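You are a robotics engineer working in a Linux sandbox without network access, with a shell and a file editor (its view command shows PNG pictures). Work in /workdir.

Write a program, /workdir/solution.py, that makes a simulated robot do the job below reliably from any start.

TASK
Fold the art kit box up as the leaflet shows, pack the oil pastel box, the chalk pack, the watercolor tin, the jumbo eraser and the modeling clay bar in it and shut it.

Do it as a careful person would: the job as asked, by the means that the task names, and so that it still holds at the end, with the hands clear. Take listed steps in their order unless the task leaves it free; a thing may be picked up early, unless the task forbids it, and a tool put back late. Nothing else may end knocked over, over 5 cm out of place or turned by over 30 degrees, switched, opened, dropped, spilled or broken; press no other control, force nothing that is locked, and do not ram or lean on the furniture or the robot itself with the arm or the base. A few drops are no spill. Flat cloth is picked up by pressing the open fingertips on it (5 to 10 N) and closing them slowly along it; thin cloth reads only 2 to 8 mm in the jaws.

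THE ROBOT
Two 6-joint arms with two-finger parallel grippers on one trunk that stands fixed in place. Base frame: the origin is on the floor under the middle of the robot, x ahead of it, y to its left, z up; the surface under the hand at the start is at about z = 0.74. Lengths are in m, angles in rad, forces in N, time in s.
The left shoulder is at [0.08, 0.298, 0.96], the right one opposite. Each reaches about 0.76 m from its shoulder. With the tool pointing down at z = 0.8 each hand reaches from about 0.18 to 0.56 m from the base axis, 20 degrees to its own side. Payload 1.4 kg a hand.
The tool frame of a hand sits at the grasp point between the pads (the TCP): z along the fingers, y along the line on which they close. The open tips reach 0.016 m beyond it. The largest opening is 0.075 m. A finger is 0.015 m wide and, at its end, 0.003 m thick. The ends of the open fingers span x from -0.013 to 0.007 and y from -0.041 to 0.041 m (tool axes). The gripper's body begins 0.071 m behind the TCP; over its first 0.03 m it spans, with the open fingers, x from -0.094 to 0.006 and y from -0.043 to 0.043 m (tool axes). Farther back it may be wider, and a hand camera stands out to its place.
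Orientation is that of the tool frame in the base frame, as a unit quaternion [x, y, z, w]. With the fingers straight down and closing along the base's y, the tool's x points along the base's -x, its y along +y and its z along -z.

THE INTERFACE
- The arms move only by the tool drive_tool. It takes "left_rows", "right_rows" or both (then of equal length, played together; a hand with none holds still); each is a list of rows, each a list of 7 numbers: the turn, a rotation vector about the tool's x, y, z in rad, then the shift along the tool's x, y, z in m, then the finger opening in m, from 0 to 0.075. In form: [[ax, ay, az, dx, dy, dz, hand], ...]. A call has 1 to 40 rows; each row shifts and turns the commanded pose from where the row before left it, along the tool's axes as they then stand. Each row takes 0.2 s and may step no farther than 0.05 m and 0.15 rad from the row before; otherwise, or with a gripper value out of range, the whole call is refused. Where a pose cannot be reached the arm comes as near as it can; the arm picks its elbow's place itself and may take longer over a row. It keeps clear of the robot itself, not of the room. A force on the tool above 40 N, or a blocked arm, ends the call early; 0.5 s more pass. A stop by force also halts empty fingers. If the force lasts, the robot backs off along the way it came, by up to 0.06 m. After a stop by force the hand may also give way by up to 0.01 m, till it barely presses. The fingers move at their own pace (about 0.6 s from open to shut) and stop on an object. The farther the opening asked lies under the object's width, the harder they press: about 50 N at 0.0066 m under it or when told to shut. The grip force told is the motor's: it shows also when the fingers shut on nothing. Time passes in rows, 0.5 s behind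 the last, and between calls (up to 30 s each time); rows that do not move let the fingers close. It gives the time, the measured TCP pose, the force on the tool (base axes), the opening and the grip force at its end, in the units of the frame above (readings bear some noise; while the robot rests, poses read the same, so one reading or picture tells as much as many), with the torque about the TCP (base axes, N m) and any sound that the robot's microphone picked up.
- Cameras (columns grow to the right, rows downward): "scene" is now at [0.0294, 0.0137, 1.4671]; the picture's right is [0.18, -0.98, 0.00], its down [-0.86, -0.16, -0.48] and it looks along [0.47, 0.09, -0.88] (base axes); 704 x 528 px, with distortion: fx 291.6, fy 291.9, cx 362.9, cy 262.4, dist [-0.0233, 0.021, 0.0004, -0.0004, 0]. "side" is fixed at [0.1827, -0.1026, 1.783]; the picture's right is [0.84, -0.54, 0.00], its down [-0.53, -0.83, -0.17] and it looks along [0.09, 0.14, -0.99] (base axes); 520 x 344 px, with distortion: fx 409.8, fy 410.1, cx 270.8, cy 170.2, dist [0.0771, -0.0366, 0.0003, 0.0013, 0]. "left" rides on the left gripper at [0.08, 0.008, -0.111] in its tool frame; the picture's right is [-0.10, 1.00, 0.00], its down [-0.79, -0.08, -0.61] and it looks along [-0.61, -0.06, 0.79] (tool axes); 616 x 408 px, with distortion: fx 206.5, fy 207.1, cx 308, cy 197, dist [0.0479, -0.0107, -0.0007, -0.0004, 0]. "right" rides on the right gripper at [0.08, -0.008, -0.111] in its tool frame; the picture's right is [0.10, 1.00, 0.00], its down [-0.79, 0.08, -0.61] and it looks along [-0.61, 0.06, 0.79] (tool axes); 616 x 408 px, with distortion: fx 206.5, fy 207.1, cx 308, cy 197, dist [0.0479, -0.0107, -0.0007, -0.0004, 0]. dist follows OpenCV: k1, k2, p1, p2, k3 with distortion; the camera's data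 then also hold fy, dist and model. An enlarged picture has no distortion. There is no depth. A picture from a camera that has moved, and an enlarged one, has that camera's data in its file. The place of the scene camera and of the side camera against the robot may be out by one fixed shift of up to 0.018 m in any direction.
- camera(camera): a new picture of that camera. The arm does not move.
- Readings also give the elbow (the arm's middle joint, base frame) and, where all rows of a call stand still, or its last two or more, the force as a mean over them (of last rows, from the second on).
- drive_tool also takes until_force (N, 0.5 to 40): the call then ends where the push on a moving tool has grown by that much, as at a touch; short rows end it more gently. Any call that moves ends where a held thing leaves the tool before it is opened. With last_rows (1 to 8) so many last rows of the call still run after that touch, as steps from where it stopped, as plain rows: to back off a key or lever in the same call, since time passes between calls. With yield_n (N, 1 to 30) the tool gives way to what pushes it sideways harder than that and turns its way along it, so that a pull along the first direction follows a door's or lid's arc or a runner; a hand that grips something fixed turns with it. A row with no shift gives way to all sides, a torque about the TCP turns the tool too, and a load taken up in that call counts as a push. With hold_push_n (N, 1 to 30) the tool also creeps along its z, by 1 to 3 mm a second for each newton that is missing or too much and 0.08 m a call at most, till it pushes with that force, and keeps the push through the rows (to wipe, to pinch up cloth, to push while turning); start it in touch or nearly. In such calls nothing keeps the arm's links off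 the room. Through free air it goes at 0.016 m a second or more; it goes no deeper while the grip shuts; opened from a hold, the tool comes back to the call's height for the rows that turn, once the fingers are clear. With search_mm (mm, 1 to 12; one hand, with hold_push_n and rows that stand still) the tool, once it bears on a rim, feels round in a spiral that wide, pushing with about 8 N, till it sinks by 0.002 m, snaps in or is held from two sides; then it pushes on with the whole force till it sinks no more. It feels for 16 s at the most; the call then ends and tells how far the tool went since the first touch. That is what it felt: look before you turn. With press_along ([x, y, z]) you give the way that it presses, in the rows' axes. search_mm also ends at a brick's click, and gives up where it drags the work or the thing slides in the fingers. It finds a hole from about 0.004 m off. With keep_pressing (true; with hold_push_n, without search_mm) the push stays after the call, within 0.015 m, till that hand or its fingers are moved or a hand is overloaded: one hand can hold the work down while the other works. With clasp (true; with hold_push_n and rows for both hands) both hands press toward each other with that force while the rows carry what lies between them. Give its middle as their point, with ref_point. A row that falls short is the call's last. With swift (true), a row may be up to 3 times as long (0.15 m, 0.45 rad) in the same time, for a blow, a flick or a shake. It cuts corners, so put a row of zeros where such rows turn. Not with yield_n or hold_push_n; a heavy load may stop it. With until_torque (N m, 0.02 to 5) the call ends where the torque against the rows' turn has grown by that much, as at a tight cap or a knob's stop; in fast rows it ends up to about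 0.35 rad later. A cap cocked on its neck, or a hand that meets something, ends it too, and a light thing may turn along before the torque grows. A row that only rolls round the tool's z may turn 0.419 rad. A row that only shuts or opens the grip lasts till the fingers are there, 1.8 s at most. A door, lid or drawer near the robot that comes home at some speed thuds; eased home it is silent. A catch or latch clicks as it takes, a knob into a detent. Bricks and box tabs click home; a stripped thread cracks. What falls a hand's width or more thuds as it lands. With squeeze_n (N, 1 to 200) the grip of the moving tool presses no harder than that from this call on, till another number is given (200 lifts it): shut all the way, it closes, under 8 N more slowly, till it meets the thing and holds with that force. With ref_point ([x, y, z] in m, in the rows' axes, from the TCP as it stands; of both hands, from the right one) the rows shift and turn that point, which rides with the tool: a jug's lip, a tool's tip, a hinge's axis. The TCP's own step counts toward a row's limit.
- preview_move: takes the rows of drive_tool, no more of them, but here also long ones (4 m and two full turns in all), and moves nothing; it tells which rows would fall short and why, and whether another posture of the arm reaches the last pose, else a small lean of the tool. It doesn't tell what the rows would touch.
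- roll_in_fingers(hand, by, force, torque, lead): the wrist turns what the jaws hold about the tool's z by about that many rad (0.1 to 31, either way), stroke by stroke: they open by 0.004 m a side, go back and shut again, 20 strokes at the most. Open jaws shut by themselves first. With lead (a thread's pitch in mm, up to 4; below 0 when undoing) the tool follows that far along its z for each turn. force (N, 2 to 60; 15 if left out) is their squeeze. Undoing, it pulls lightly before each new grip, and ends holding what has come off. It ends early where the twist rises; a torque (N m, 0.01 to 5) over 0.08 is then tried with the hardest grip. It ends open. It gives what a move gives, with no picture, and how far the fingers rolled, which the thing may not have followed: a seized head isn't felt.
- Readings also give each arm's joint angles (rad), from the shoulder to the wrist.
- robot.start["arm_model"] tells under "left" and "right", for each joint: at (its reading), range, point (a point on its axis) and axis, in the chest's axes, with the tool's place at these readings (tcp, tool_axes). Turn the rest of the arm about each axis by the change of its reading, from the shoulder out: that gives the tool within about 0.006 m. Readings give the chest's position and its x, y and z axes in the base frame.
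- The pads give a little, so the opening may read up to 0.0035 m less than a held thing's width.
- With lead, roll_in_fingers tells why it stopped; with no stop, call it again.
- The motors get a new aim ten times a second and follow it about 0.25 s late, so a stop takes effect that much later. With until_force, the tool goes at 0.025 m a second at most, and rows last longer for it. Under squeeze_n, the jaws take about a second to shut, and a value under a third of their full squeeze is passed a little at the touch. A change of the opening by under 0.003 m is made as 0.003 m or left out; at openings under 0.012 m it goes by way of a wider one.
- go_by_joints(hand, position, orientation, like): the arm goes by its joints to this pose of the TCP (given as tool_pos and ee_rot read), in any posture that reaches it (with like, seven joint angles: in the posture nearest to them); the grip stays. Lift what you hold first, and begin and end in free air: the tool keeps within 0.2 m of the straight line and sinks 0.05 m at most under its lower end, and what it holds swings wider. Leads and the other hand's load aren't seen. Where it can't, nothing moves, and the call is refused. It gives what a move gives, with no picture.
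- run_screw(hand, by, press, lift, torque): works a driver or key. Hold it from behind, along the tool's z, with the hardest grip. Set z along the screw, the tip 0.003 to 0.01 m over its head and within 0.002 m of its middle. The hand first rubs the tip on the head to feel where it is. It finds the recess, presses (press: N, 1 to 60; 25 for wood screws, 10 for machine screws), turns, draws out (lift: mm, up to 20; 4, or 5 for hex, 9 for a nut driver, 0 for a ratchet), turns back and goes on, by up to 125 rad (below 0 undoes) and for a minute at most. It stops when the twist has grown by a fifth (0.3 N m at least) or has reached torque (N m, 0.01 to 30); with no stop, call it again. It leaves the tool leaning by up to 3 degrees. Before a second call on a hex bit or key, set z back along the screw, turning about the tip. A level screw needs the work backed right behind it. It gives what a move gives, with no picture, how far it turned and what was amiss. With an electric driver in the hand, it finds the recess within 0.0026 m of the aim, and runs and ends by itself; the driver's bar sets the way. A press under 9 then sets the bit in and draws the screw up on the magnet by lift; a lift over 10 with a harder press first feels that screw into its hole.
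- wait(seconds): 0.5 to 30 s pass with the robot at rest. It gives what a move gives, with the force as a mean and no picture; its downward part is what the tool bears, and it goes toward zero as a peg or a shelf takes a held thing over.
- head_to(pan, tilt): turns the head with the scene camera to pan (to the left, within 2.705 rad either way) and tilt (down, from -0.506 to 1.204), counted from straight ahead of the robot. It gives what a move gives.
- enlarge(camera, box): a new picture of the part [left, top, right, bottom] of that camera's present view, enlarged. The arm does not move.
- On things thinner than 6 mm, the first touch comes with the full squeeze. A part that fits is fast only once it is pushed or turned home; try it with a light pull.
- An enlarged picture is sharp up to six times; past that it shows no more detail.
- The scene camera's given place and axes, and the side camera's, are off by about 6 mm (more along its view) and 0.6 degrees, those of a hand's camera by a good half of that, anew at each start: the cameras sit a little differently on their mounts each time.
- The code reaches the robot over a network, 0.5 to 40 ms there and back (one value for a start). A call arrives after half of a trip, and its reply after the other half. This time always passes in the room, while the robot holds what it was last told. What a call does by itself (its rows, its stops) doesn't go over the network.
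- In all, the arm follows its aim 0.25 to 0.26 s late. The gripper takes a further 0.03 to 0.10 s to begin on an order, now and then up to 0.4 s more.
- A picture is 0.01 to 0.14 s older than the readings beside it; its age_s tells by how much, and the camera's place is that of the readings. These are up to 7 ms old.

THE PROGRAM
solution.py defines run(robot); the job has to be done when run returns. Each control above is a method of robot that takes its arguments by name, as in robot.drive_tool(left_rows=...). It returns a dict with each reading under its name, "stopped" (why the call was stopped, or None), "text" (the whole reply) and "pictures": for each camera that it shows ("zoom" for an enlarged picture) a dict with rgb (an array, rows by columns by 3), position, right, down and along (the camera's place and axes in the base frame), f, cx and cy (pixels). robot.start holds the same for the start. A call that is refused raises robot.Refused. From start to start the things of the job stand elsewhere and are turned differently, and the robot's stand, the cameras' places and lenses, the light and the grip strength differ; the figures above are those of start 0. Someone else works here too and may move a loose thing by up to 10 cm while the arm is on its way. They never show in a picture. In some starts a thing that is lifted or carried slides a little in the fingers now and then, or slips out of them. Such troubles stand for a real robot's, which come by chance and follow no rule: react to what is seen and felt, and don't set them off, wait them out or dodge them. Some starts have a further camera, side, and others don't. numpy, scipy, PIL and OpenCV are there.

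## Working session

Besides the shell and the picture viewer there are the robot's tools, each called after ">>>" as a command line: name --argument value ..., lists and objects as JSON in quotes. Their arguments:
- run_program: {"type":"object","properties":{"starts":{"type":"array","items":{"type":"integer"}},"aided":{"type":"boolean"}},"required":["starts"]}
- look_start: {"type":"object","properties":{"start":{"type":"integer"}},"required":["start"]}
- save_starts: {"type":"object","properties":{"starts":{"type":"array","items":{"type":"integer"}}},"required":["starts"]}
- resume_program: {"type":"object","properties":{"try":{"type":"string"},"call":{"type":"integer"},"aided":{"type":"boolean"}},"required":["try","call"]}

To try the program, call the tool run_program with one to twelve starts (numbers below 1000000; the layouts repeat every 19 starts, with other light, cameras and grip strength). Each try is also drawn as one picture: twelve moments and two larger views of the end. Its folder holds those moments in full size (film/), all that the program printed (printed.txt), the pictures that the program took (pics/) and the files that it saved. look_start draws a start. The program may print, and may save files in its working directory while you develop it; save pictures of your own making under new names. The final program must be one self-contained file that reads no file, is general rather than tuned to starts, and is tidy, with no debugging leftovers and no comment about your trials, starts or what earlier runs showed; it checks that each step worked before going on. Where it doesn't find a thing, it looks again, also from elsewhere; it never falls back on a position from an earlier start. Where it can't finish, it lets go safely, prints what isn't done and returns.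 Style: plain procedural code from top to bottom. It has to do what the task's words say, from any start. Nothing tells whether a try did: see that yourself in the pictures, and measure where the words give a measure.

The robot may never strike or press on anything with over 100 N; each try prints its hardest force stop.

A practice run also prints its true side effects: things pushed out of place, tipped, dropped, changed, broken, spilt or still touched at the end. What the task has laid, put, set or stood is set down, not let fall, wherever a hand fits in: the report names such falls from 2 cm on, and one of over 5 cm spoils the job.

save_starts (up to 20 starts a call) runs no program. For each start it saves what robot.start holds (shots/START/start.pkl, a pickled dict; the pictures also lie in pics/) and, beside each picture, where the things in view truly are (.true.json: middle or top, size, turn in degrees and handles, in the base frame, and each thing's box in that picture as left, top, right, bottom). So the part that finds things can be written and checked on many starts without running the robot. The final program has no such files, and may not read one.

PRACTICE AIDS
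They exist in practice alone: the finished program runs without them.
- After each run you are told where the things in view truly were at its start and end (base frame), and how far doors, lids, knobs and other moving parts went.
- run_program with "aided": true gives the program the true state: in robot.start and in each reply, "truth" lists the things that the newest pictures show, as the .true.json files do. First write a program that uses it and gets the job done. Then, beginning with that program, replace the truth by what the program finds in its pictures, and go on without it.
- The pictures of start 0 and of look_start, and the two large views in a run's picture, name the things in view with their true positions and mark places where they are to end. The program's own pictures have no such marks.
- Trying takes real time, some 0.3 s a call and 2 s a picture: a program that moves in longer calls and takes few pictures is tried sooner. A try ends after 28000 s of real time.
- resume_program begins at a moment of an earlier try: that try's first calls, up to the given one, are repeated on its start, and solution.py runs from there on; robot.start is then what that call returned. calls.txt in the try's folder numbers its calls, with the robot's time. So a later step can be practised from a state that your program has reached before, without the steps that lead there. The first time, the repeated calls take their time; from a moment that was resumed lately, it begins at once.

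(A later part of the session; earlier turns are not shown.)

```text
truly, at the start (base frame, m): art kit box middle [0.388, -0.118, 0.741], turned -166.0 degrees; oil pastel box middle [0.542, 0.198, 0.754], turned -78.0 degrees; art kit box inside top [0.388, -0.12, 0.743], turned -166.0 degrees; chalk pack middle [0.463, 0.196, 0.755], turned -82.0 degrees; watercolor tin middle [0.393, 0.171, 0.753], turned -78.0 degrees; jumbo eraser middle [0.328, 0.172, 0.754], turned -82.0 degrees; modeling clay bar middle [0.273, 0.15, 0.755], turned -78.0 degrees; art kit box front wall middle [0.359, -0.004, 0.741], turned to -0.0 degrees (shut 90.0, open 0.0); art kit box right side middle [0.254, -0.152, 0.741], turned to 0.0 degrees (shut 90.0, open 0.0); art kit box wall top middle [0.351, 0.025, 0.741], turned to -0.0 degrees (shut 90.0, open 0.0); art kit box right front ear middle [0.225, -0.038, 0.741], turned to -0.0 degrees (shut 90.0, open 0.0); art kit box inner wall middle [0.344, 0.054, 0.741], turned to -0.0 degrees (shut 90.0, open 0.0); art kit box back wall middle [0.417, -0.233, 0.741], turned to -0.0 degrees (shut 90.0, open 0.0); art kit box right back ear middle [0.283, -0.266, 0.741], turned to 0.0 degrees (shut 90.0, open 0.0); supplies mat middle [0.413, 0.181, 0.742], turned -80.0 degrees; art kit box left side middle [0.522, -0.085, 0.741], turned to 0.0 degrees (shut 90.0, open 0.0)
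truly, at the end (base frame, m): art kit box middle [0.432, -0.068, 0.741], turned 156.0 degrees; oil pastel box middle [0.365, -0.073, 0.752], turned -113.0 degrees; art kit box inside top [0.431, -0.07, 0.743], turned 156.0 degrees; chalk pack middle [0.474, -0.101, 0.753], turned -24.0 degrees; watercolor tin middle [0.483, -0.05, 0.751], turned -23.0 degrees; jumbo eraser middle [0.401, -0.007, 0.752], turned -24.0 degrees; modeling clay bar middle [0.428, -0.131, 0.753], turned -24.0 degrees; supplies mat middle [0.413, 0.181, 0.742], turned -80.0 degrees; art kit box right front ear middle [0.392, 0.046, 0.768], turned to 89.6 degrees (shut 90.0, open 0.0); art kit box wall top middle [0.468, 0.013, 0.795], turned to 84.0 degrees (shut 90.0, open 0.0); art kit box front wall middle [0.469, 0.016, 0.768], turned to 89.5 degrees (shut 90.0, open 0.0); art kit box inner wall middle [0.466, 0.009, 0.769], turned to 95.2 degrees (shut 90.0, open 0.0); art kit box right side middle [0.33, -0.024, 0.768], turned to 89.6 degrees (shut 90.0, open 0.0); art kit box lid flap middle [0.464, 0.005, 0.766], turned to 85.6 degrees (shut 90.0, open 0.0); art kit box right lid wing middle [0.335, -0.03, 0.771], turned to 96.8 degrees (shut 90.0, open 0.0); art kit box left back ear middle [0.472, -0.183, 0.768], turned to 89.5 degrees (shut 90.0, open 0.0)
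truly, parts that move: art kit box front wall turns from 90 (shut) to 0 (open) degrees: -0 at the start, -0 to 90.5 on the way, 89.5 at the end; art kit box right side turns from 90 (shut) to 0 (open) degrees: 0 at the start, 0 to 160.1 on the way, 89.6 at the end; art kit box wall top turns from 90 (shut) to 0 (open) degrees: -0 at the start, -0 to 101.3 on the way, 84 at the end; art kit box right front ear turns from 90 (shut) to 0 (open) degrees: -0 at the start, -75.4 to 160.5 on the way, 89.6 at the end; art kit box inner wall turns from 90 (shut) to 0 (open) degrees: -0 at the start, -0 to 110.1 on the way, 95.2 at the end; art kit box back wall turns from 90 (shut) to 0 (open) degrees: -0 at the start, -0.5 to 90.5 on the way, 87.9 at the end; art kit box right back ear turns from 90 (shut) to 0 (open) degrees: 0 at the start, -75.4 to 162.5 on the way, 90 at the end; art kit box left side turns from 90 (shut) to 0 (open) degrees: 0 at the start, 0 to 160.3 on the way, 90.3 at the end

start 54: the program ran to its end; ended at 1071 s after 508 calls; force stops 0; side effects: none; picture: runs/107_start54/film.png
truly, at the start (base frame, m): art kit box middle [0.346, -0.015, 0.741], turned 150.0 degrees; oil pastel box middle [0.509, 0.265, 0.754], turned -99.0 degrees; art kit box inside top [0.345, -0.016, 0.743], turned 150.0 degrees; chalk pack middle [0.435, 0.292, 0.755], turned -103.0 degrees; watercolor tin middle [0.361, 0.294, 0.753], turned -99.0 degrees; jumbo eraser middle [0.301, 0.318, 0.754], turned -103.0 degrees; modeling clay bar middle [0.242, 0.318, 0.755], turned -99.0 degrees; art kit box right side middle [0.226, 0.055, 0.741], turned to 0.0 degrees (shut 90.0, open 0.0); supplies mat middle [0.383, 0.296, 0.742], turned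 -101.0 degrees; art kit box right back ear middle [0.167, -0.047, 0.741], turned to 0.0 degrees (shut 90.0, open 0.0); art kit box right front ear middle [0.286, 0.156, 0.741], turned to -0.0 degrees (shut 90.0, open 0.0); art kit box back wall middle [0.286, -0.117, 0.741], turned to -0.0 degrees (shut 90.0, open 0.0); art kit box front wall middle [0.405, 0.087, 0.741], turned to -0.0 degrees (shut 90.0, open 0.0); art kit box wall top middle [0.42, 0.113, 0.741], turned to -0.0 degrees (shut 90.0, open 0.0); art kit box inner wall middle [0.435, 0.138, 0.741], turned to -0.0 degrees (shut 90.0, open 0.0); art kit box left side middle [0.465, -0.084, 0.741], turned to 0.0 degrees (shut 90.0, open 0.0)
truly, at the end (base frame, m): art kit box middle [0.416, -0.066, 0.741], turned 157.0 degrees; oil pastel box middle [0.346, -0.07, 0.752], turned 67.0 degrees; art kit box inside top [0.415, -0.067, 0.743], turned 157.0 degrees; chalk pack middle [0.442, -0.093, 0.753], turned 157.0 degrees; watercolor tin middle [0.465, -0.045, 0.751], turned 157.0 degrees; jumbo eraser middle [0.378, -0.001, 0.752], turned 156.0 degrees; modeling clay bar middle [0.406, -0.13, 0.753], turned 157.0 degrees; supplies mat middle [0.383, 0.296, 0.742], turned -101.0 degrees; art kit box right front ear middle [0.375, 0.048, 0.768], turned to 89.6 degrees (shut 90.0, open 0.0); art kit box wall top middle [0.45, 0.016, 0.795], turned to 84.4 degrees (shut 90.0, open 0.0); art kit box front wall middle [0.452, 0.019, 0.768], turned to 89.5 degrees (shut 90.0, open 0.0); art kit box inner wall middle [0.449, 0.012, 0.769], turned to 95.0 degrees (shut 90.0, open 0.0); art kit box lid flap middle [0.447, 0.008, 0.766], turned to 85.2 degrees (shut 90.0, open 0.0); art kit box right side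 middle [0.313, -0.022, 0.768], turned to 89.6 degrees (shut 90.0, open 0.0); art kit box right lid wing middle [0.318, -0.029, 0.77], turned to 97.1 degrees (shut 90.0, open 0.0); art kit box left back ear middle [0.457, -0.18, 0.768], turned to 89.5 degrees (shut 90.0, open 0.0)
truly, parts that move: art kit box right side turns from 90 (shut) to 0 (open) degrees: 0 at the start, 0 to 160.6 on the way, 89.6 at the end; art kit box right back ear turns from 90 (shut) to 0 (open) degrees: 0 at the start, -77.1 to 159 on the way, 90 at the end; art kit box right front ear turns from 90 (shut) to 0 (open) degrees: -0 at the start, -77.2 to 160 on the way, 89.6 at the end; art kit box back wall turns from 90 (shut) to 0 (open) degrees: -0 at the start, -0.2 to 90.5 on the way, 87.8 at the end; art kit box front wall turns from 90 (shut) to 0 (open) degrees: -0 at the start, -0.1 to 90.5 on the way, 89.5 at the end; art kit box wall top turns from 90 (shut) to 0 (open) degrees: -0 at the start, -0 to 101.7 on the way, 84.4 at the end; art kit box inner wall turns from 90 (shut) to 0 (open) degrees: -0 at the start, -0 to 110 on the way, 95 at the end; art kit box left side turns from 90 (shut) to 0 (open) degrees: 0 at the start, 0 to 160.7 on the way, 91 at the end

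start 41: the program ran to its end; ended at 1445 s after 751 calls; force stops 1, the hardest at 40 N; side effects: none; picture: runs/107_start41/film.png
truly, at the start (base frame, m): art kit box middle [0.478, -0.107, 0.741], turned 166.0 degrees; oil pastel box middle [0.364, 0.245, 0.754], turned 126.0 degrees; art kit box inside top [0.478, -0.109, 0.743], turned 166.0 degrees; chalk pack middle [0.435, 0.279, 0.755], turned 122.0 degrees; watercolor tin middle [0.489, 0.33, 0.753], turned 126.0 degrees; jumbo eraser middle [0.549, 0.355, 0.754], turned 122.0 degrees; modeling clay bar middle [0.59, 0.398, 0.755], turned 126.0 degrees; art kit box right side middle [0.344, -0.074, 0.741], turned to 0.0 degrees (shut 90.0, open 0.0); art kit box right front ear middle [0.372, 0.04, 0.741], turned to -0.0 degrees (shut 90.0, open 0.0); art kit box right back ear middle [0.316, -0.188, 0.741], turned to 0.0 degrees (shut 90.0, open 0.0); art kit box front wall middle [0.506, 0.008, 0.741], turned to -0.0 degrees (shut 90.0, open 0.0); art kit box wall top middle [0.513, 0.037, 0.741], turned to -0.0 degrees (shut 90.0, open 0.0); art kit box back wall middle [0.45, -0.222, 0.741], turned to -0.0 degrees (shut 90.0, open 0.0); art kit box inner wall middle [0.52, 0.065, 0.741], turned to -0.0 degrees (shut 90.0, open 0.0); art kit box right lid wing middle [0.298, -0.305, 0.741], turned to 0.0 degrees (shut 90.0, open 0.0); supplies mat middle [0.475, 0.313, 0.742], turned 124.0 degrees
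truly, at the end (base frame, m): art kit box middle [0.436, -0.078, 0.741], turned 156.0 degrees; oil pastel box middle [0.371, -0.073, 0.752], turned 66.0 degrees; art kit box inside top [0.435, -0.08, 0.743], turned 156.0 degrees; chalk pack middle [0.459, -0.101, 0.753], turned 155.0 degrees; watercolor tin middle [0.494, -0.058, 0.751], turned 156.0 degrees; jumbo eraser middle [0.409, -0.011, 0.752], turned 156.0 degrees; modeling clay bar middle [0.43, -0.14, 0.753], turned 155.0 degrees; art kit box lid flap middle [0.31, -0.356, 0.843], turned to 57.8 degrees (shut 90.0, open 0.0); art kit box left lid wing middle [0.441, -0.32, 0.806], turned to 97.9 degrees (shut 90.0, open 0.0); supplies mat middle [0.475, 0.313, 0.742], turned 124.0 degrees; art kit box lid middle [0.344, -0.281, 0.786], turned to 13.5 degrees (shut 90.0, open 0.0); art kit box right lid wing middle [0.251, -0.234, 0.806], turned to 98.2 degrees (shut 90.0, open 0.0); art kit box right front ear middle [0.397, 0.036, 0.768], turned to 89.6 degrees (shut 90.0, open 0.0); art kit box wall top middle [0.472, 0.003, 0.795], turned to 81.9 degrees (shut 90.0, open 0.0); art kit box front wall middle [0.474, 0.006, 0.768], turned to 89.5 degrees (shut 90.0, open 0.0); art kit box inner wall middle [0.471, -0.001, 0.769], turned to 97.3 degrees (shut 90.0, open 0.0)
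truly, parts that move: art kit box right side turns from 90 (shut) to 0 (open) degrees: 0 at the start, 0 to 147 on the way, 89.5 at the end; art kit box right front ear turns from 90 (shut) to 0 (open) degrees: -0 at the start, -28.2 to 157.9 on the way, 89.6 at the end; art kit box right back ear turns from 90 (shut) to 0 (open) degrees: 0 at the start, -28.2 to 159.4 on the way, 83.6 at the end; art kit box front wall turns from 90 (shut) to 0 (open) degrees: -0 at the start, -0.1 to 90.5 on the way, 89.5 at the end; art kit box wall top turns from 90 (shut) to 0 (open) degrees: -0 at the start, -0 to 102.3 on the way, 81.9 at the end; art kit box back wall turns from 90 (shut) to 0 (open) degrees: -0 at the start, -0.3 to 90.5 on the way, 10.3 at the end; art kit box inner wall turns from 90 (shut) to 0 (open) degrees: -0 at the start, -1.6 to 107.1 on the way, 97.3 at the end; art kit box right lid wing turns from 90 (shut) to 0 (open) degrees: 0 at the start, 0 to 172 on the way, 98.2 at the end
```

```bash
cd /workdir; for n in 44 55 48; do echo "#### $n"; grep "^==\|^plan\|^look\|trouble\|TROUBLE\|CRASH" runs/107_start$n/out.txt | awk '/inner/{exit} {print}' | tail -19 | cut -c1-175; done
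```

```text
#### 44
plan 6.14 left [-136 23 17] [[0.2, 0.94, -0.26], [0.05, -0.27, -0.96]] [10.  0.  3.] [[0.31, 0.87, 0.38], [-0.26, 0.46, -0.85]]
look 7 @137 m0.99 0.394 -0.201 0 near=10(10) | err [1 0] 0.2
== 463.2 near {'near': 86, 'near front': -28, 'near back': -28} 2s
plan 1.43 left [-135 23 17] [[0.2, 0.94, -0.28], [0.05, -0.29, -0.96]] [20.  0.  3.] [[0.31, 0.87, 0.38], [-0.26, 0.46, -0.85]]
look 8 @149 m0.99 0.394 -0.200 0 near=95(94) near_front=-43(-43) near_back=-43(-43) | err [-0 -1] 0.1
== 501.5 far front move 0.380 -0.180 0 1s
look 9 @155 m0.98 0.380 -0.182 0  | err [0 -1] 0.2
== 524.3 far front {'far front': 83} 1s
plan 1.4 left [126 135 65] [[-0.0, 0.82, -0.57], [0.0, -0.57, -0.82]] [  0. -10.   3.] [[-0.99, 0.03, -0.13], [0.14, 0.24, -0.96]]
look 10 @165 m0.99 0.380 -0.182 0 far_front=85(83) | err [0 -1] 0.3
== 548.6 near back {'near back': 83} 1s
plan 1.59 right [-126 -132 65] [[-0.0, 0.97, 0.26], [0.0, 0.26, -0.97]] [ 0. 10.  3.] [[-0.46, 0.79, -0.41], [0.2, -0.35, -0.91]]
look 11 @175 m0.99 0.380 -0.182 0 near_back=72(83) | err [0 -1] 0.2
== 576.6 near front {'near front': 83} 1s
plan 1.01 left [-126 135 65] [[-0.0, 0.82, -0.57], [-0.0, -0.57, -0.82]] [  0. -10.   3.] [[-0.99, 0.01, -0.12], [0.12, 0.07, -0.99]]
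look 12 @185 m0.96 0.381 -0.184 1 near_front=99(-74) near_back=72(83) | err [0 -0] 0.6
== 601.1 far back {'far back': 83} 1s
plan 1.26 right [126 -132 65] [[-0.0, 1.0, 0.09], [-0.14, 0.09, -0.99]] [ 0. 10.  3.] [[-0.1, 0.92, -0.38], [0.2, -0.35, -0.91]]
look 13 @195 m0.96 0.381 -0.184 1 far_back=83(83) near_front=99(-74) near_back=72(83) | err [1 -0] 0.6
#### 55
look 7 @129 m0.99 0.388 -0.183 3 far_front=85(82) | err [-0 -0] -0.2
== 336.7 near back {'near back': 83} 1s
plan 1.38 right [-126 -132 65] [[-0.0, 0.97, 0.26], [0.14, 0.26, -0.96]] [ 0. 10.  3.] [[-0.81, 0.49, -0.31], [-0.0, -0.53, -0.85]]
look 8 @139 m0.99 0.388 -0.183 3 near_back=83(84) | err [-1 -0] -0.2
== 364.8 near front {'near front': 83} 1s
plan 1.06 left [-126 135 65] [[0.0, 0.82, -0.57], [-0.0, -0.57, -0.82]] [  0. -10.   3.] [[-0.77, -0.64, -0.02], [-0.07, 0.12, -0.99]]
look 9 @149 m0.99 0.392 -0.185 2 near_front=-50(-54) | err [-1 -1] 0.0
== 387.9 near front {'near front': 83} 1s
plan 0.83 left [-126 135 65] [[0.0, 0.82, -0.57], [0.14, -0.57, -0.81]] [  0. -10.   3.] [[-0.94, -0.34, -0.05], [0.0, 0.14, -0.99]]
look 10 @159 m0.96 0.392 -0.186 3 near_front=3(-74) | err [0 -1] -0.4
== 411.2 near front {'near front': 83} 1s
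plan 0.8 left [-126 138 65] [[-0.0, 0.91, -0.42], [0.14, -0.42, -0.9]] [  0. -10.   3.] [[-0.77, -0.64, -0.02], [-0.07, 0.12, -0.99]]
look 11 @169 m0.97 0.393 -0.187 4 near_front=3(-78) | err [-1 -0] -0.0
== 434.6 near front {'near front': 83} 1s
plan 1.03 left [-126 138 65] [[-0.0, 0.91, -0.42], [0.14, -0.42, -0.9]] [  0. -10.   3.] [[-0.52, -0.84, -0.13], [-0.14, 0.24, -0.96]]
look 12 @179 m0.97 0.393 -0.189 5 near_front=92(-81) | err [0 -0] -0.1
== 458.4 far back {'far back': 83} 1s
plan 1.74 right [126 -132 65] [[0.0, 0.97, 0.26], [-0.0, 0.26, -0.97]] [ 0. 10.  3.] [[-0.33, 0.84, -0.44], [0.46, -0.26, -0.85]]
look 13 @189 m0.97 0.393 -0.189 5 far_back=88(88) near_front=92(-81) | err [-0 0] 0.1
#### 48
plan 2.2 left [126 135 65] [[-0.0, 0.82, -0.57], [0.14, -0.57, -0.81]] [  0. -10.   3.] [[-0.77, 0.64, 0.0], [-0.0, -0.0, -1.0]]
look 7 @129 m0.97 0.404 -0.219 9 far_front=88(85) | err [-0 1] 0.5
== 368.7 near back {'near back': 83} 1s
plan 1.33 right [-126 -132 65] [[0.0, 0.97, 0.26], [0.14, 0.26, -0.96]] [ 0. 10.  3.] [[0.56, 0.7, -0.44], [-0.0, -0.53, -0.85]]
look 8 @139 m0.96 0.404 -0.220 9 near=93(86) near_back=81(84) | err [-0 0] 0.5
== 396.3 near front {'near front': 83} 1s
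plan 1.07 left [-126 135 65] [[-0.0, 0.82, -0.57], [0.0, -0.57, -0.82]] [  0. -10.   3.] [[-0.94, -0.34, 0.0], [-0.0, -0.0, -1.0]]
look 9 @149 m0.96 0.406 -0.221 9 near_front=2(-74) | err [-0 1] 0.2
== 420.2 near front {'near front': 83} 1s
plan 1.07 left [-126 135 65] [[-0.0, 0.82, -0.57], [0.0, -0.57, -0.82]] [  0. -10.   3.] [[-0.77, -0.64, -0.02], [-0.07, 0.12, -0.99]]
look 10 @159 m0.95 0.407 -0.223 10 near_front=-1(-78) | err [-0 0] 0.4
== 444.5 near front {'near front': 83} 1s
plan 1.35 left [-126 135 65] [[0.0, 0.82, -0.57], [0.0, -0.57, -0.82]] [  0. -10.   3.] [[-0.93, -0.35, 0.09], [-0.12, 0.07, -0.99]]
look 11 @169 m0.96 0.408 -0.224 10 near_front=99(-80) | err [-0 0] 0.5
== 468.8 far back move 0.380 -0.220 -4 2s
look 12 @175 m0.96 0.382 -0.219 -3 near_front=99(-80) | err [-0 1] 0.2
== 491.4 far back {'far back': 83} 1s
plan 1.28 right [126 -132 65] [[0.0, 0.97, 0.26], [-0.14, 0.26, -0.96]] [ 0. 10.  3.] [[-0.22, 0.75, -0.63], [-0.0, -0.64, -0.77]]
look 13 @185 m0.96 0.382 -0.219 -3 far_back=82(82) near_front=99(-80) | err [-0 1] 0.2
```

```bash
cd /workdir; awk '/^== 576.6/,/^look 12/' runs/107_start44/out.txt | cut -c1-220; awk '/^== 364.8/,/^look 10/' runs/107_start55/out.txt | cut -c1-220;  awk '/^== 396.3/,/^look 9/' runs/107_start48/out.txt | cut -c1-220; for d in runs/107_*; do echo $d $(grep -A3 "^== .*{'near front'" $d/out.txt | grep "^plan\|push" | cut -c1-90 | head -2) $(grep -m1 "^look.*near_front=-" $d/out.txt | cut -c18-90); done
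```

```text
== 576.6 near front {'near front': 83} 1s
plan 1.01 left [-126 135 65] [[-0.0, 0.82, -0.57], [-0.0, -0.57, -0.82]] [  0. -10.   3.] [[-0.99, 0.01, -0.12], [0.12, 0.07, -0.99]]
178 push |l [-96 139 14] e[4 2 -4] F[-0 -1 -1] w60 |r [-6 -13 2] e[-6 -3 0] F[0 0 -10] w0 |box [14 5 1] -359 0 
179 fold |l [-118 70 24] e[-15 14 -6] F[2 -3 -3] w21 |r [-5 -15 2] e[-5 -5 0] F[0 1 -11] w0 |box [15 3 1] -359 0 near=92 near_front=-140
181 off |l [-113 116 72] e[-1 2 -6] F[-0 2 2] w72 |r [-4 -14 8] e[-4 -4 -4] F[-1 0 4] w0 |box [15 3 1] -359 0 near_front=-74
look 12 @185 m0.96 0.381 -0.184 1 near_front=99(-74) near_back=72(83) | err [0 -0] 0.6
== 364.8 near front {'near front': 83} 1s
plan 1.06 left [-126 135 65] [[0.0, 0.82, -0.57], [-0.0, -0.57, -0.82]] [  0. -10.   3.] [[-0.77, -0.64, -0.02], [-0.07, 0.12, -0.99]]
142 push |l [-99 136 17] e[1 -1 -1] F[0 -0 -0] w60 |r [-1 -9 3] e[-1 1 0] F[-0 -0 -12] w0 |box [-2 4 1] -356 0 
143 fold |l [-132 77 29] e[-29 21 -1] F[3 -5 -5] w59 |r [3 -11 2] e[3 -1 -0] F[-0 0 -12] w0 |box [1 2 1] -357 0 near=92 near_front=-103
145 off |l [-115 114 78] e[-3 -1 0] F[1 -0 -1] w70 |r [-0 -11 11] e[-0 -1 -2] F[0 1 -0] w0 |box [1 2 1] -357 0 near_front=-54
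look 9 @149 m0.99 0.392 -0.185 2 near_front=-50(-54) | err [-1 -1] 0.0
== 387.9 near front {'near front': 83} 1s
plan 0.83 left [-126 135 65] [[0.0, 0.82, -0.57], [0.14, -0.57, -0.81]] [  0. -10.   3.] [[-0.94, -0.34, -0.05], [0.0, 0.14, -0.99]]
152 push |l [-100 136 17] e[0 -1 -1] F[-0 0 1] w60 |r [-0 -8 3] e[-0 2 -0] F[-0 -0 -12] w0 |box [-2 4 1] -357 0 
153 fold |l [-121 64 28] e[-16 7 -2] F[3 -3 -3] w24 |r [0 -9 2] e[0 1 -0] F[-0 -0 -11] w0 |box [-2 3 1] -356 0 near=86 near_front=-140
155 off |l [-112 115 77] e[0 0 -1] F[0 -0 -0] w70 |r [-3 -10 8] e[-3 -0 -5] F[0 0 1] w0 |box [-2 3 1] -356 0 near_front=-74
look 10 @159 m0.96 0.392 -0.186 3 near_front=3(-74) | err [0 -1] -0.4
== 396.3 near front {'near front': 83} 1s
plan 1.07 left [-126 135 65] [[-0.0, 0.82, -0.57], [0.0, -0.57, -0.82]] [  0. -10.   3.] [[-0.94, -0.34, 0.0], [-0.0, -0.0, -1.0]]
142 push |l [-102 139 16] e[-2 3 -2] F[-0 1 2] w60 |r [-3 -9 2] e[-3 1 -0] F[-0 0 -11] w0 |box [1 -8 1] -353 0 
143 fold |l [-118 69 28] e[-15 12 -2] F[2 -3 -3] w22 |r [-1 -11 2] e[-1 -1 -0] F[-0 1 -11] w0 |box [3 -10 1] -352 0 near=92 near_front=-140
145 off |l [-114 114 77] e[-2 -1 -1] F[1 -1 -1] w72 |r [-2 -12 14] e[-2 -2 2] F[0 0 -2] w0 |box [3 -10 1] -352 0 near=91 near_front=-74
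look 9 @149 m0.96 0.406 -0.221 9 near_front=2(-74) | err [-0 1] 0.2
runs/107_start38 plan 0.78 left [-126 135 65] [[0.0, 0.82, -0.57], [0.14, -0.57, -0.81]] [ 0. -10. 3.] [ 106 push |l [-107 138 15] e[-7 1 -3] F[0 0 1] w60 |r [2 -10 4] e[2 -0 1] F[-0 -0 -12] w0 | 0.405 -0.092 -17 near=94(94) near_front=-34(-38) near_back=-40(-40) | er
runs/107_start39 plan 0.7 left [-126 135 65] [[-0.0, 0.82, -0.57], [0.14, -0.57, -0.81]] [ 0. -10. 3.] [ 141 push |l [-102 139 16] e[-2 3 -2] F[1 -1 -1] w60 |r [1 -10 2] e[1 -0 -0] F[-0 -0 -12] w 0.396 -0.203 2 near=95(94) near_front=-43(-43) near_back=-43(-43) | err
runs/107_start41 plan 0.73 left [-126 135 65] [[0.0, 0.82, -0.57], [0.14, -0.57, -0.81]] [ 0. -10. 3.] [ 245 push |l [-99 136 19] e[1 -0 1] F[1 -1 -1] w60 |r [-2 -7 4] e[-2 3 2] F[1 0 -13] w0 |bo 8 0.412 -0.105 -8 near=87(86) near_front=-9(-12) near_back=-12(-12) | err
runs/107_start43 plan 0.69 left [-126 135 65] [[0.0, 0.82, -0.57], [0.14, -0.57, -0.81]] [ 0. -10. 3.] [ 129 push |l [-104 138 15] e[-4 2 -3] F[1 -0 -0] w60 |r [-1 -10 3] e[-1 -0 1] F[0 0 -12] w0 0.404 -0.132 14 near=94(94) near_front=-41(-41) near_back=-41(-41) | err
runs/107_start44 plan 1.01 left [-126 135 65] [[-0.0, 0.82, -0.57], [-0.0, -0.57, -0.82]] [ 0. -10. 3.] 178 push |l [-96 139 14] e[4 2 -4] F[-0 -1 -1] w60 |r [-6 -13 2] e[-6 -3 0] F[0 0 -10] w0 0.394 -0.200 0 near=95(94) near_front=-43(-43) near_back=-43(-43) | err
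runs/107_start48 plan 1.07 left [-126 135 65] [[-0.0, 0.82, -0.57], [0.0, -0.57, -0.82]] [ 0. -10. 3.] [ 142 push |l [-102 139 16] e[-2 3 -2] F[-0 1 2] w60 |r [-3 -9 2] e[-3 1 -0] F[-0 0 -11] w0 0.404 -0.219 9 near=94(94) near_front=-42(-42) near_back=-42(-42) | err
runs/107_start49 plan 0.7 left [-126 135 65] [[0.0, 0.82, -0.57], [0.14, -0.57, -0.81]] [ 0. -10. 3.] [[ 120 push |l [-104 138 14] e[-4 2 -4] F[0 -0 0] w60 |r [-2 -7 2] e[-2 3 0] F[0 -0 -11] w0 | 0.401 -0.180 -9 near=93(93) near_front=-40(-40) near_back=-39(-40) | err
runs/107_start53 plan 0.74 left [-126 132 65] [[-0.0, -0.97, 0.26], [0.14, -0.26, -0.96]] [ 0. -10. 3.] 134 push |l [-104 138 14] e[-4 4 -4] F[1 -1 -0] w60 |r [-1 -11 4] e[-1 -1 1] F[-0 -0 -11] 0.448 -0.209 -12 near=94(94) near_front=-42(-41) near_back=-41(-41) | err
runs/107_start54 plan 0.74 left [-126 135 65] [[0.0, 0.82, -0.57], [0.14, -0.57, -0.81]] [ 0. -10. 3.] [ 142 push |l [-108 143 13] e[-8 7 -5] F[1 -2 -2] w60 |r [-4 -9 1] e[-4 1 0] F[-0 -0 -12] w0 0.402 -0.102 -8 near=94(94) near_front=-43(-43) near_back=-42(-42) | err
runs/107_start55 plan 1.06 left [-126 135 65] [[0.0, 0.82, -0.57], [-0.0, -0.57, -0.82]] [ 0. -10. 3.] [ 142 push |l [-99 136 17] e[1 -1 -1] F[0 -0 -0] w60 |r [-1 -9 3] e[-1 1 0] F[-0 -0 -12] w0 0.418 -0.188 -4 near=95(94) near_front=-43(-42) near_back=-42(-42) | err
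runs/107_start56 plan 0.77 left [-126 135 65] [[-0.0, 0.82, -0.57], [0.14, -0.57, -0.81]] [ 0. -10. 3.] 163 push |l [-105 139 14] e[-5 3 -4] F[0 -0 1] w60 |r [-2 -9 6] e[-2 1 2] F[1 0 -13] w0 |b 0.480 -0.095 -27 near=94(94) near_front=-41(-41) near_back=-41(-41) | err
runs/107_start61 plan 0.69 left [-126 135 65] [[-0.0, 0.82, -0.57], [0.14, -0.57, -0.81]] [ 0. -10. 3.] 140 push |l [-103 138 11] e[-3 2 -7] F[-1 2 5] w60 |r [0 -10 -0] e[0 0 -1] F[0 0 -11] w0 | 0.398 -0.163 0 near=94(94) near_front=-42(-42) near_back=-42(-42) | err
```

```bash
cd /workdir; awk '/^look 13/,0' runs/107_start48/out.txt | cut -c1-200 | head -70
```

```text
look 13 @185 m0.96 0.382 -0.219 -3 far_back=82(82) near_front=99(-80) | err [-0 1] 0.2
== 520.1 inner {'front': 10, 'top': 4, 'inner': 3} 1s
plan 0.72 left [7 174 16] [[-0.97, -0.21, -0.14], [0.16, -0.07, -0.98]] [0. 5. 3.] [[-0.76, 0.63, 0.13], [-0.07, 0.12, -0.99]]
189 feel |l [-2 211 -1] e[-2 0 -2] F[0 -0 -4] w75 |r [-0 6 3] e[-0 1 1] F[-0 0 -18] w0 |box [2 -7 1] -4 0 
190 push |l [-2 202 -1] e[-2 1 1] F[0 -9 -2] w75 |r [-1 6 3] e[-1 1 1] F[0 5 -17] w0 |box [2 -7 1] -4 0 
191 fold |l [4 111 76] e[4 -60 1] F[-0 -1 -1] w75 |r [-1 6 3] e[-1 1 1] F[0 5 -17] w0 |box [2 -7 1] -4 0 
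193 off |l [-6 201 41] e[-6 -2 1] F[1 1 1] w75 |r [-3 5 10] e[-3 -0 -2] F[0 -0 2] w0 |box [2 -7 1] -4 0 
look 14 @197 m0.95 0.382 -0.219 -3 front=0(1) top=-1(-1) inner=1(-1) near_front=99(-80) | err [-0 1] 0.2
== 546.3 inner {'front': 10, 'top': 4, 'inner': 3} 1s
plan 1.47 left [-18 174 16] [[-0.97, -0.21, -0.14], [0.16, -0.07, -0.98]] [-30.   5.   3.] [[-1.0, 0.0, 0.0], [0.0, 0.41, -0.91]]
201 feel |l [-28 212 -0] e[-3 1 0] F[0 -0 -4] w74 |r [-32 4 4] e[-2 -1 1] F[-0 1 -18] w0 |box [2 -7 1] -4 0 
202 push |l [-28 202 -1] e[-3 1 -0] F[0 -9 -2] w75 |r [-32 3 3] e[-2 -2 1] F[0 5 -17] w0 |box [2 -7 1] -4 0 
203 fold |l [-23 112 80] e[2 -59 4] F[-1 -1 0] w74 |r [-32 3 3] e[-2 -2 1] F[0 5 -17] w0 |box [2 -7 1] -4 0 front=2 top=2 inner=-2
205 off |l [-28 201 42] e[-3 -2 1] F[1 0 -1] w74 |r [-31 4 12] e[-1 -1 -0] F[0 0 0] w0 |box [2 -7 1] -4 0 
look 15 @209 m0.95 0.382 -0.219 -3 front=2(2) top=-1(2) inner=1(-2) near_front=99(-80) | err [-0 1] 0.2
== 570.3 inner {'front': 10, 'top': 4, 'inner': 3} 2s
plan 1.51 left [7 174 16] [[-0.97, -0.21, -0.14], [0.16, -0.07, -0.98]] [0. 5. 3.] [[-0.84, -0.41, -0.35], [0.0, 0.64, -0.77]]
213 feel |l [-4 210 -1] e[-4 -0 -1] F[0 -0 -4] w75 |r [0 7 5] e[0 2 3] F[0 -0 -18] w0 |box [2 -7 1] -4 0 
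214 push |l [-3 201 -2] e[-3 -0 0] F[0 -9 -2] w75 |r [-0 7 5] e[-0 2 3] F[0 5 -18] w0 |box [2 -7 1] -4 0 
215 fold |l [1 143 79] e[1 -28 3] F[-0 -6 -3] w75 |r [-0 7 5] e[-0 2 3] F[0 5 -18] w0 |box [2 -7 1] -4 0 front=47 top=16 inner=11
217 off |l [-2 204 41] e[-2 0 1] F[0 0 -0] w75 |r [-4 9 13] e[-4 4 1] F[0 -1 1] w0 |box [2 -6 1] -4 0 front=20 top=5 inner=1
look 16 @221 m0.96 0.382 -0.219 -3 front=21(20) top=1(5) inner=3(1) near_front=99(-80) | err [-0 -0] 0.1
== 595.0 inner move 0.380 -0.180 0 2s
223 leave |r [107 48 74] e[-1 0 -1] F[0 0 -1] w30 |box [-3 31 2] -1 0 far=90
look 17 @227 m0.96 0.378 -0.180 0 near_front=99(-80) | err [-1 1] -0.0
== 618.4 inner {'front': 10, 'top': 54, 'inner': 3} 1s
plan 1.36 left [-1 173 49] [[-0.96, -0.0, -0.28], [0.27, -0.1, -0.96]] [  0. -25.   3.] [[-1.0, 0.0, 0.0], [0.0, 0.28, -0.96]]
231 push |l [-2 191 34] e[-2 0 2] F[1 -3 -2] w61 |r [-1 -24 3] e[-1 1 0] F[0 2 -15] w0 |box [3 -6 1] -1 0 
232 fold |l [-1 175 10] e[0 0 0] F[0 0 0] w34 |r [-4 -24 3] e[0 0 0] F[0 0 0] w0 |box [3 -8 2] -2 0 far=89 front=12 top=1 inner=-2
trouble: 232 stopped in row 29 (left hand): the force on the tool passed its limit at 40 N (the readings are from after the stop); the commanded pose is now the measured one
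233 let_go |l [-12 196 57] e[-1 -1 -1] F[-1 2 1] w42 |r [-4 -25 3] e[0 -0 -0] F[-0 -0 0] w0 |box [3 -7 1] -1 0 front=25
234 let_go |l [-12 196 57] e[-1 -0 -1] F[-1 2 1] w42 |r [-4 -36 53] e[-0 0 -3] F[-0 -1 3] w8 |box [3 -7 1] -1 0 top=2
look 18 @240 m0.96 0.377 -0.180 0 near_front=99(-80) | err [-1 0] -0.1
== 645.2 inner {'front': 10, 'top': 54, 'inner': 3} 2s
plan 2.14 left [-1 171 54] [[-0.96, 0.0, -0.28], [0.27, -0.1, -0.96]] [  0. -50.   3.] [[-0.77, 0.64, 0.0], [-0.0, -0.0, -1.0]]
244 push |l [-3 189 37] e[-3 -0 1] F[0 -3 -1] w61 |r [-0 -49 3] e[-0 1 0] F[-0 2 -16] w0 |box [4 -7 1] -1 0 
246 fold |l [1 142 13] e[1 -2 11] F[0 -0 -15] w2 |r [-0 -51 3] e[-0 -1 0] F[-0 3 -15] w0 |box [4 -9 1] -2 0 front=-0 top=8 inner=103
248 off |l [1 134 87] e[1 0 -0] F[0 -1 -1] w55 |r [-2 -51 12] e[-2 -1 -0] F[0 0 1] w0 |box [4 -9 1] -2 0 front=11 top=5 inner=54
look 19 @252 m0.96 0.378 -0.182 -0 front=9(11) top=54(5) inner=4(54) near_front=99(-80) | err [-1 0] 0.5
== 681.3 inner {'front': 43, 'top': 55, 'inner': 3} 1s
plan 1.43 left [-25 140 48] [[-1.0, -0.0, 0.0], [-0.0, -0.09, -1.0]] [  0. -40.   3.] [[-1.0, 0.0, 0.0], [0.0, 0.41, -0.91]]
255 push |l [-24 158 5] e[1 -4 2] F[-0 -1 -0] w75 |r [-4 -41 3] e[-4 -1 1] F[0 3 -17] w0 |box [3 -7 1] -2 0 
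256 fold |l [-16 88 44] e[9 -13 7] F[-1 -6 -3] w75 |r [-4 -41 3] e[-4 -1 1] F[0 3 -17] w0 |box [3 -7 1] -2 0 far=88 far_front=90 front=90
258 off |l [-23 151 98] e[2 1 -2] F[0 -1 -2] w75 |r [-3 -40 11] e[-3 0 -2] F[0 -0 1] w0 |box [3 -7 1] -2 0 far_front=85 front=43
look 20 @262 m0.95 0.378 -0.183 -0 front=39(43) top=57(5) inner=5(54) near_front=99(-80) | err [-0 -1] 0.3
== 703.8 inner move 0.380 -0.140 -4 2s
264 leave |r [112 40 72] e[-1 0 -3] F[-0 0 1] w30 |box [5 35 1] -5 0 far=90 far_front=87
look 21 @268 m0.97 0.379 -0.141 -4 top=56(5) inner=5(54) near_front=99(-80) | err [-1 0] 0.1
== 719.2 inner {'far': 90, 'near': 90, 'far front': 90, 'near front': 90, 'front': 90, 'top': 82, 'inner': 97} 1s
plan 2.0 left [-32 163 77] [[-0.94, -0.0, -0.34], [0.22, -0.77, -0.6]] [  0. -45.   3.] [[-0.96, -0.21, -0.17], [0.0, 0.64, -0.77]]
271 push |l [-28 165 31] e[-3 1 -2] F[-0 1 1] w54 |r [-2 -46 5] e[-2 -1 2] F[-0 2 -18] w0 |box [5 -6 1] -5 0 
272 fold |l [-42 92 7] e[-17 -2 -18] F[2 1 -0] w20 |r [-2 -46 5] e[-2 -1 2] F[-0 3 -18] w0 |box [5 -6 2] -5 0 near_front=-98 front=91 top=41 inner=130
273 seat |l [-45 98 9] e[-20 1 -16] F[3 -0 -5] w18 |r [-2 -46 5] e[-2 -1 3] F[-0 3 -18] w0 |box [5 -6 3] -5 1 near_front=-95 top=56 inner=123 back=1
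274 seat |l [-46 100 9] e[-21 0 -17] F[3 -1 -5] w21 |r [-1 -47 5] e[-1 -2 2] F[-0 3 -18] w0 |box [5 -6 2] -5 0 
275 seat |l [-47 103 10] e[-22 -0 -17] F[3 -1 -6] w24 |r [-2 -47 5] e[-2 -2 2] F[-0 3 -18] w0 |box [5 -6 1] -5 0 
276 seat |l [-47 105 11] e[-22 -0 -16] F[3 -1 -7] w25 |r [-2 -46 5] e[-2 -1 2] F[-0 2 -18] w0 |box [5 -6 1] -5 0 
277 seat |l [-45 107 15] e[-20 1 -11] F[2 -1 -4] w27 |r [-2 -46 5] e[-2 -1 2] F[-0 2 -18] w0 |box [5 -6 1] -5 0 near_front=-94 top=56
279 off |l [-29 106 114] e[-4 1 -2] F[1 1 1] w32 |r [-6 -46 9] e[-6 -1 -4] F[0 0 -0] w0 |box [5 -6 1] -5 0 near_front=-80 front=52 top=31 inner=73
look 22 @283 m0.96 0.380 -0.141 -4 front=51(52) top=91(31) inner=2(73) far=91(91) far_front=88(87) near=92(92) near_front=103(-80) | err [-1 0] -0.0
== 751.0 inner {'far': 90, 'near': 90, 'far front': 90, 'near front': 90, 'front': 90, 'top': 82, 'inner': 97} 1s
plan 2.0 left [-32 163 77] [[-0.94, -0.0, -0.34], [0.22, -0.77, -0.6]] [  0. -45.   3.] [[-0.96, -0.21, -0.17], [0.0, 0.64, -0.77]]
286 push |l [-27 166 29] e[-2 2 -4] F[0 -1 -0] w54 |r [-2 -43 5] e[-2 2 2] F[0 2 -17] w0 |box [5 -5 1] -5 0 
   ! 287 ['stopped in row 16 (left hand): the held thing left the tool; the commanded pose is now the measured one']
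288 fold |l [-41 95 8] e[-16 1 -17] F[2 -0 -2] w15 |r [-4 -44 4] e[-4 1 2] F[0 1 -17] w0 |box [5 -6 1] -6 0 far_front=90 near_front=-95 front=91 top=56 inner=124
289 seat |l [-43 98 8] e[-18 1 -17] F[2 -1 -4] w19 |r [-4 -44 4] e[-4 1 2] F[0 1 -17] w0 |box [5 -6 2] -6 0 far=91 near_front=-94 top=57 inner=122
290 seat |l [-44 101 9] e[-19 1 -17] F[3 -1 -6] w22 |r [-4 -44 4] e[-4 1 2] F[0 2 -17] w0 |box [5 -6 2] -6 0 
291 seat |l [-45 103 10] e[-20 -0 -16] F[3 -1 -7] w25 |r [-4 -44 4] e[-4 1 2] F[0 2 -17] w0 |box [5 -6 1] -6 0 
292 seat |l [-44 105 11] e[-19 -0 -15] F[3 -1 -9] w25 |r [-4 -44 4] e[-4 1 2] F[0 2 -17] w0 |box [5 -6 1] -6 0 
293 seat |l [-44 107 15] e[-19 1 -12] F[3 -1 -6] w28 |r [-4 -44 4] e[-4 1 2] F[0 2 -17] w0 |box [6 -6 1] -6 0 near_front=-93
295 off |l [-27 106 113] e[-2 1 -3] F[1 -0 -0] w34 |r [-4 -48 7] e[-4 -3 -6] F[0 -0 1] w0 |box [6 -6 1] -6 0 near_front=-80 front=52 top=32 inner=73
```

```bash
cd /workdir; grep "^==\|^look\|trouble\|TROUBLE\|CRASH\|^plan" runs/107_start56/out.txt | awk '/wing/{f=1} f' | cut -c1-150 | head -50
```

```text
== 716.1 far wing {'far wing': 70} 1s
plan 1.13 right [134 -200 205] [[-1.0, -0.0, 0.0], [0.0, 0.38, -0.92]] [  0. -20.   3.] [[-0.9, 0.35, -0.26], [0.28, 0.0, -0.96]]
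look 22 @290 m0.98 0.413 -0.078 -24 far_wing=70(71) far_back=79(86) near_back=80(85) | err [-1 1] -0.1
== 747.6 far wing {'far wing': 99} 1s
plan 1.52 right [162 -167 206] [[-0.21, -0.9, -0.38], [-0.0, 0.38, -0.92]] [  0. -20.   3.] [[-0.9, 0.35, -0.26], [0.28, 0.0, -0.96]]
look 23 @300 m0.96 0.412 -0.079 -25 far_wing=98(98) far_back=79(86) near_back=80(85) | err [0 0] -0.5
== 775.9 near wing {'near wing': 70} 1s
plan 1.25 right [-157 -199 190] [[0.87, -0.21, 0.46], [0.5, 0.35, -0.79]] [ 0. 10.  3.] [[-0.99, -0.03, -0.13], [0.14, -0.24, -0.96]]
look 24 @310 m0.94 0.412 -0.079 -25 far_back=80(85) near_wing=66(70) | err [0 0] -0.6
== 809.9 near wing {'near wing': 99} 1s
plan 3.1 right [-166 -156 199] [[0.18, -0.98, 0.09], [0.1, -0.07, -0.99]] [-50. -20.   3.] [[-0.96, 0.25, -0.16], [-0.0, -0.53, -0.85]]
look 25 @324 m0.96 0.418 -0.061 -8 back=30(30) far_back=77(83) near_wing=40(40) | err [-1 0] -0.2
== 840.4 near wing move 0.427 -0.080 -20 2s
look 26 @330 m0.96 0.428 -0.077 -20 far_back=77(83) | err [-1 1] -0.0
== 868.0 near wing {'back': 42, 'lid': 27} 1s
plan 1.99 right [30 -307 203] [[-1.0, 0.0, 0.0], [0.0, 0.71, -0.71]] [ 0. 35.  3.] [[-0.99, -0.03, -0.13], [0.14, -0.24, -0.96]]
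look 27 @341 m0.97 0.429 -0.076 -20 back=42(90) lid=26(25) far_back=78(90) near_back=83(90) | err [0 1] -0.5
== 901.4 near wing {'near wing': 70} 1s
plan 1.26 right [-128 -183 212] [[0.76, -0.6, -0.24], [-0.0, 0.38, -0.93]] [ 0. 10.  3.] [[-0.76, 0.6, -0.26], [0.14, -0.24, -0.96]]
look 28 @351 m0.98 0.429 -0.076 -20 far_back=78(90) near_wing=70(70) near_back=83(90) | err [0 1] -0.6
== 930.4 near wing move 0.414 -0.080 -28 2s
look 29 @357 m0.98 0.416 -0.081 -28 far_back=78(86) | err [-0 1] 0.2
== 952.9 near wing {'near wing': 99} 1s
plan 1.79 right [-164 -164 203] [[0.2, -0.97, -0.16], [0.05, 0.17, -0.98]] [-50. -50.   3.] [[-1.0, -0.01, -0.07], [0.07, -0.12, -0.99]]
look 30 @367 m0.95 0.416 -0.080 -27 back=27(27) lid=17(17) far_back=78(83) near_wing=66(66) | err [1 1] -0.6
== 982.9 near wing {'back': 42, 'lid': 27} 1s
plan 1.55 right [-0 -334 170] [[-1.0, 0.0, 0.0], [-0.0, 0.71, -0.71]] [ 0. 35.  3.] [[-0.99, -0.03, -0.13], [0.14, -0.24, -0.96]]
look 31 @378 m0.94 0.417 -0.079 -27 back=43(41) lid=23(25) far_back=78(85) near_back=84(90) | err [1 1] -0.7
== 1016.0 near wing {'near wing': 99} 1s
plan 2.72 right [-164 -162 204] [[0.2, -0.97, -0.15], [0.05, 0.17, -0.98]] [-50. -50.   3.] [[-1.0, -0.01, -0.07], [0.07, -0.12, -0.99]]
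look 32 @388 m0.95 0.416 -0.078 -25 back=28(28) lid=17(17) far_back=78(83) near_wing=62(62) | err [-1 1] -0.3
== 1046.2 near wing {'back': 42, 'lid': 27} 1s
plan 1.84 right [30 -330 176] [[-1.0, 0.0, 0.0], [-0.0, 0.71, -0.71]] [ 0. 35.  3.] [[-0.99, -0.03, -0.13], [0.14, -0.24, -0.96]]
look 33 @399 m0.94 0.417 -0.078 -25 back=43(90) lid=24(25) far_back=78(85) near_back=84(90) | err [-0 1] -0.2
== 1078.9 near wing {'near wing': 99} 5s
plan 3.99 right [-166 -150 201] [[0.18, -0.98, 0.12], [0.1, -0.11, -0.99]] [-50.  10.   3.] [[-0.03, 0.81, -0.58], [-0.32, -0.56, -0.77]]
look 34 @409 m0.96 0.417 -0.078 -25 back=27(28) lid=17(16) far_back=78(83) near_wing=64(64) | err [0 1] -0.7
== 1113.9 near wing {'back': 42, 'lid': 27} 1s
plan 1.92 right [0 -333 173] [[-1.0, 0.0, 0.0], [-0.0, 0.71, -0.71]] [ 0. 35.  3.] [[-0.93, 0.3, -0.21], [0.14, -0.24, -0.96]]
look 35 @420 m0.97 0.417 -0.077 -25 back=42(90) lid=26(25) far_back=78(85) near_back=84(90) | err [-0 1] -0.6
== 1146.9 near wing {'near wing': 99} 3s
plan 3.52 right [-166 -146 200] [[0.18, -0.97, 0.14], [0.1, -0.13, -0.99]] [-50.  10.   3.] [[-0.03, 0.81, -0.58], [-0.32, -0.56, -0.77]]
look 36 @431 m0.95 0.421 -0.076 -22 back=27(28) lid=18(17) far_back=78(85) near_wing=64(64) | err [0 1] -0.6
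TROUBLE 431 could not fold near wing
```

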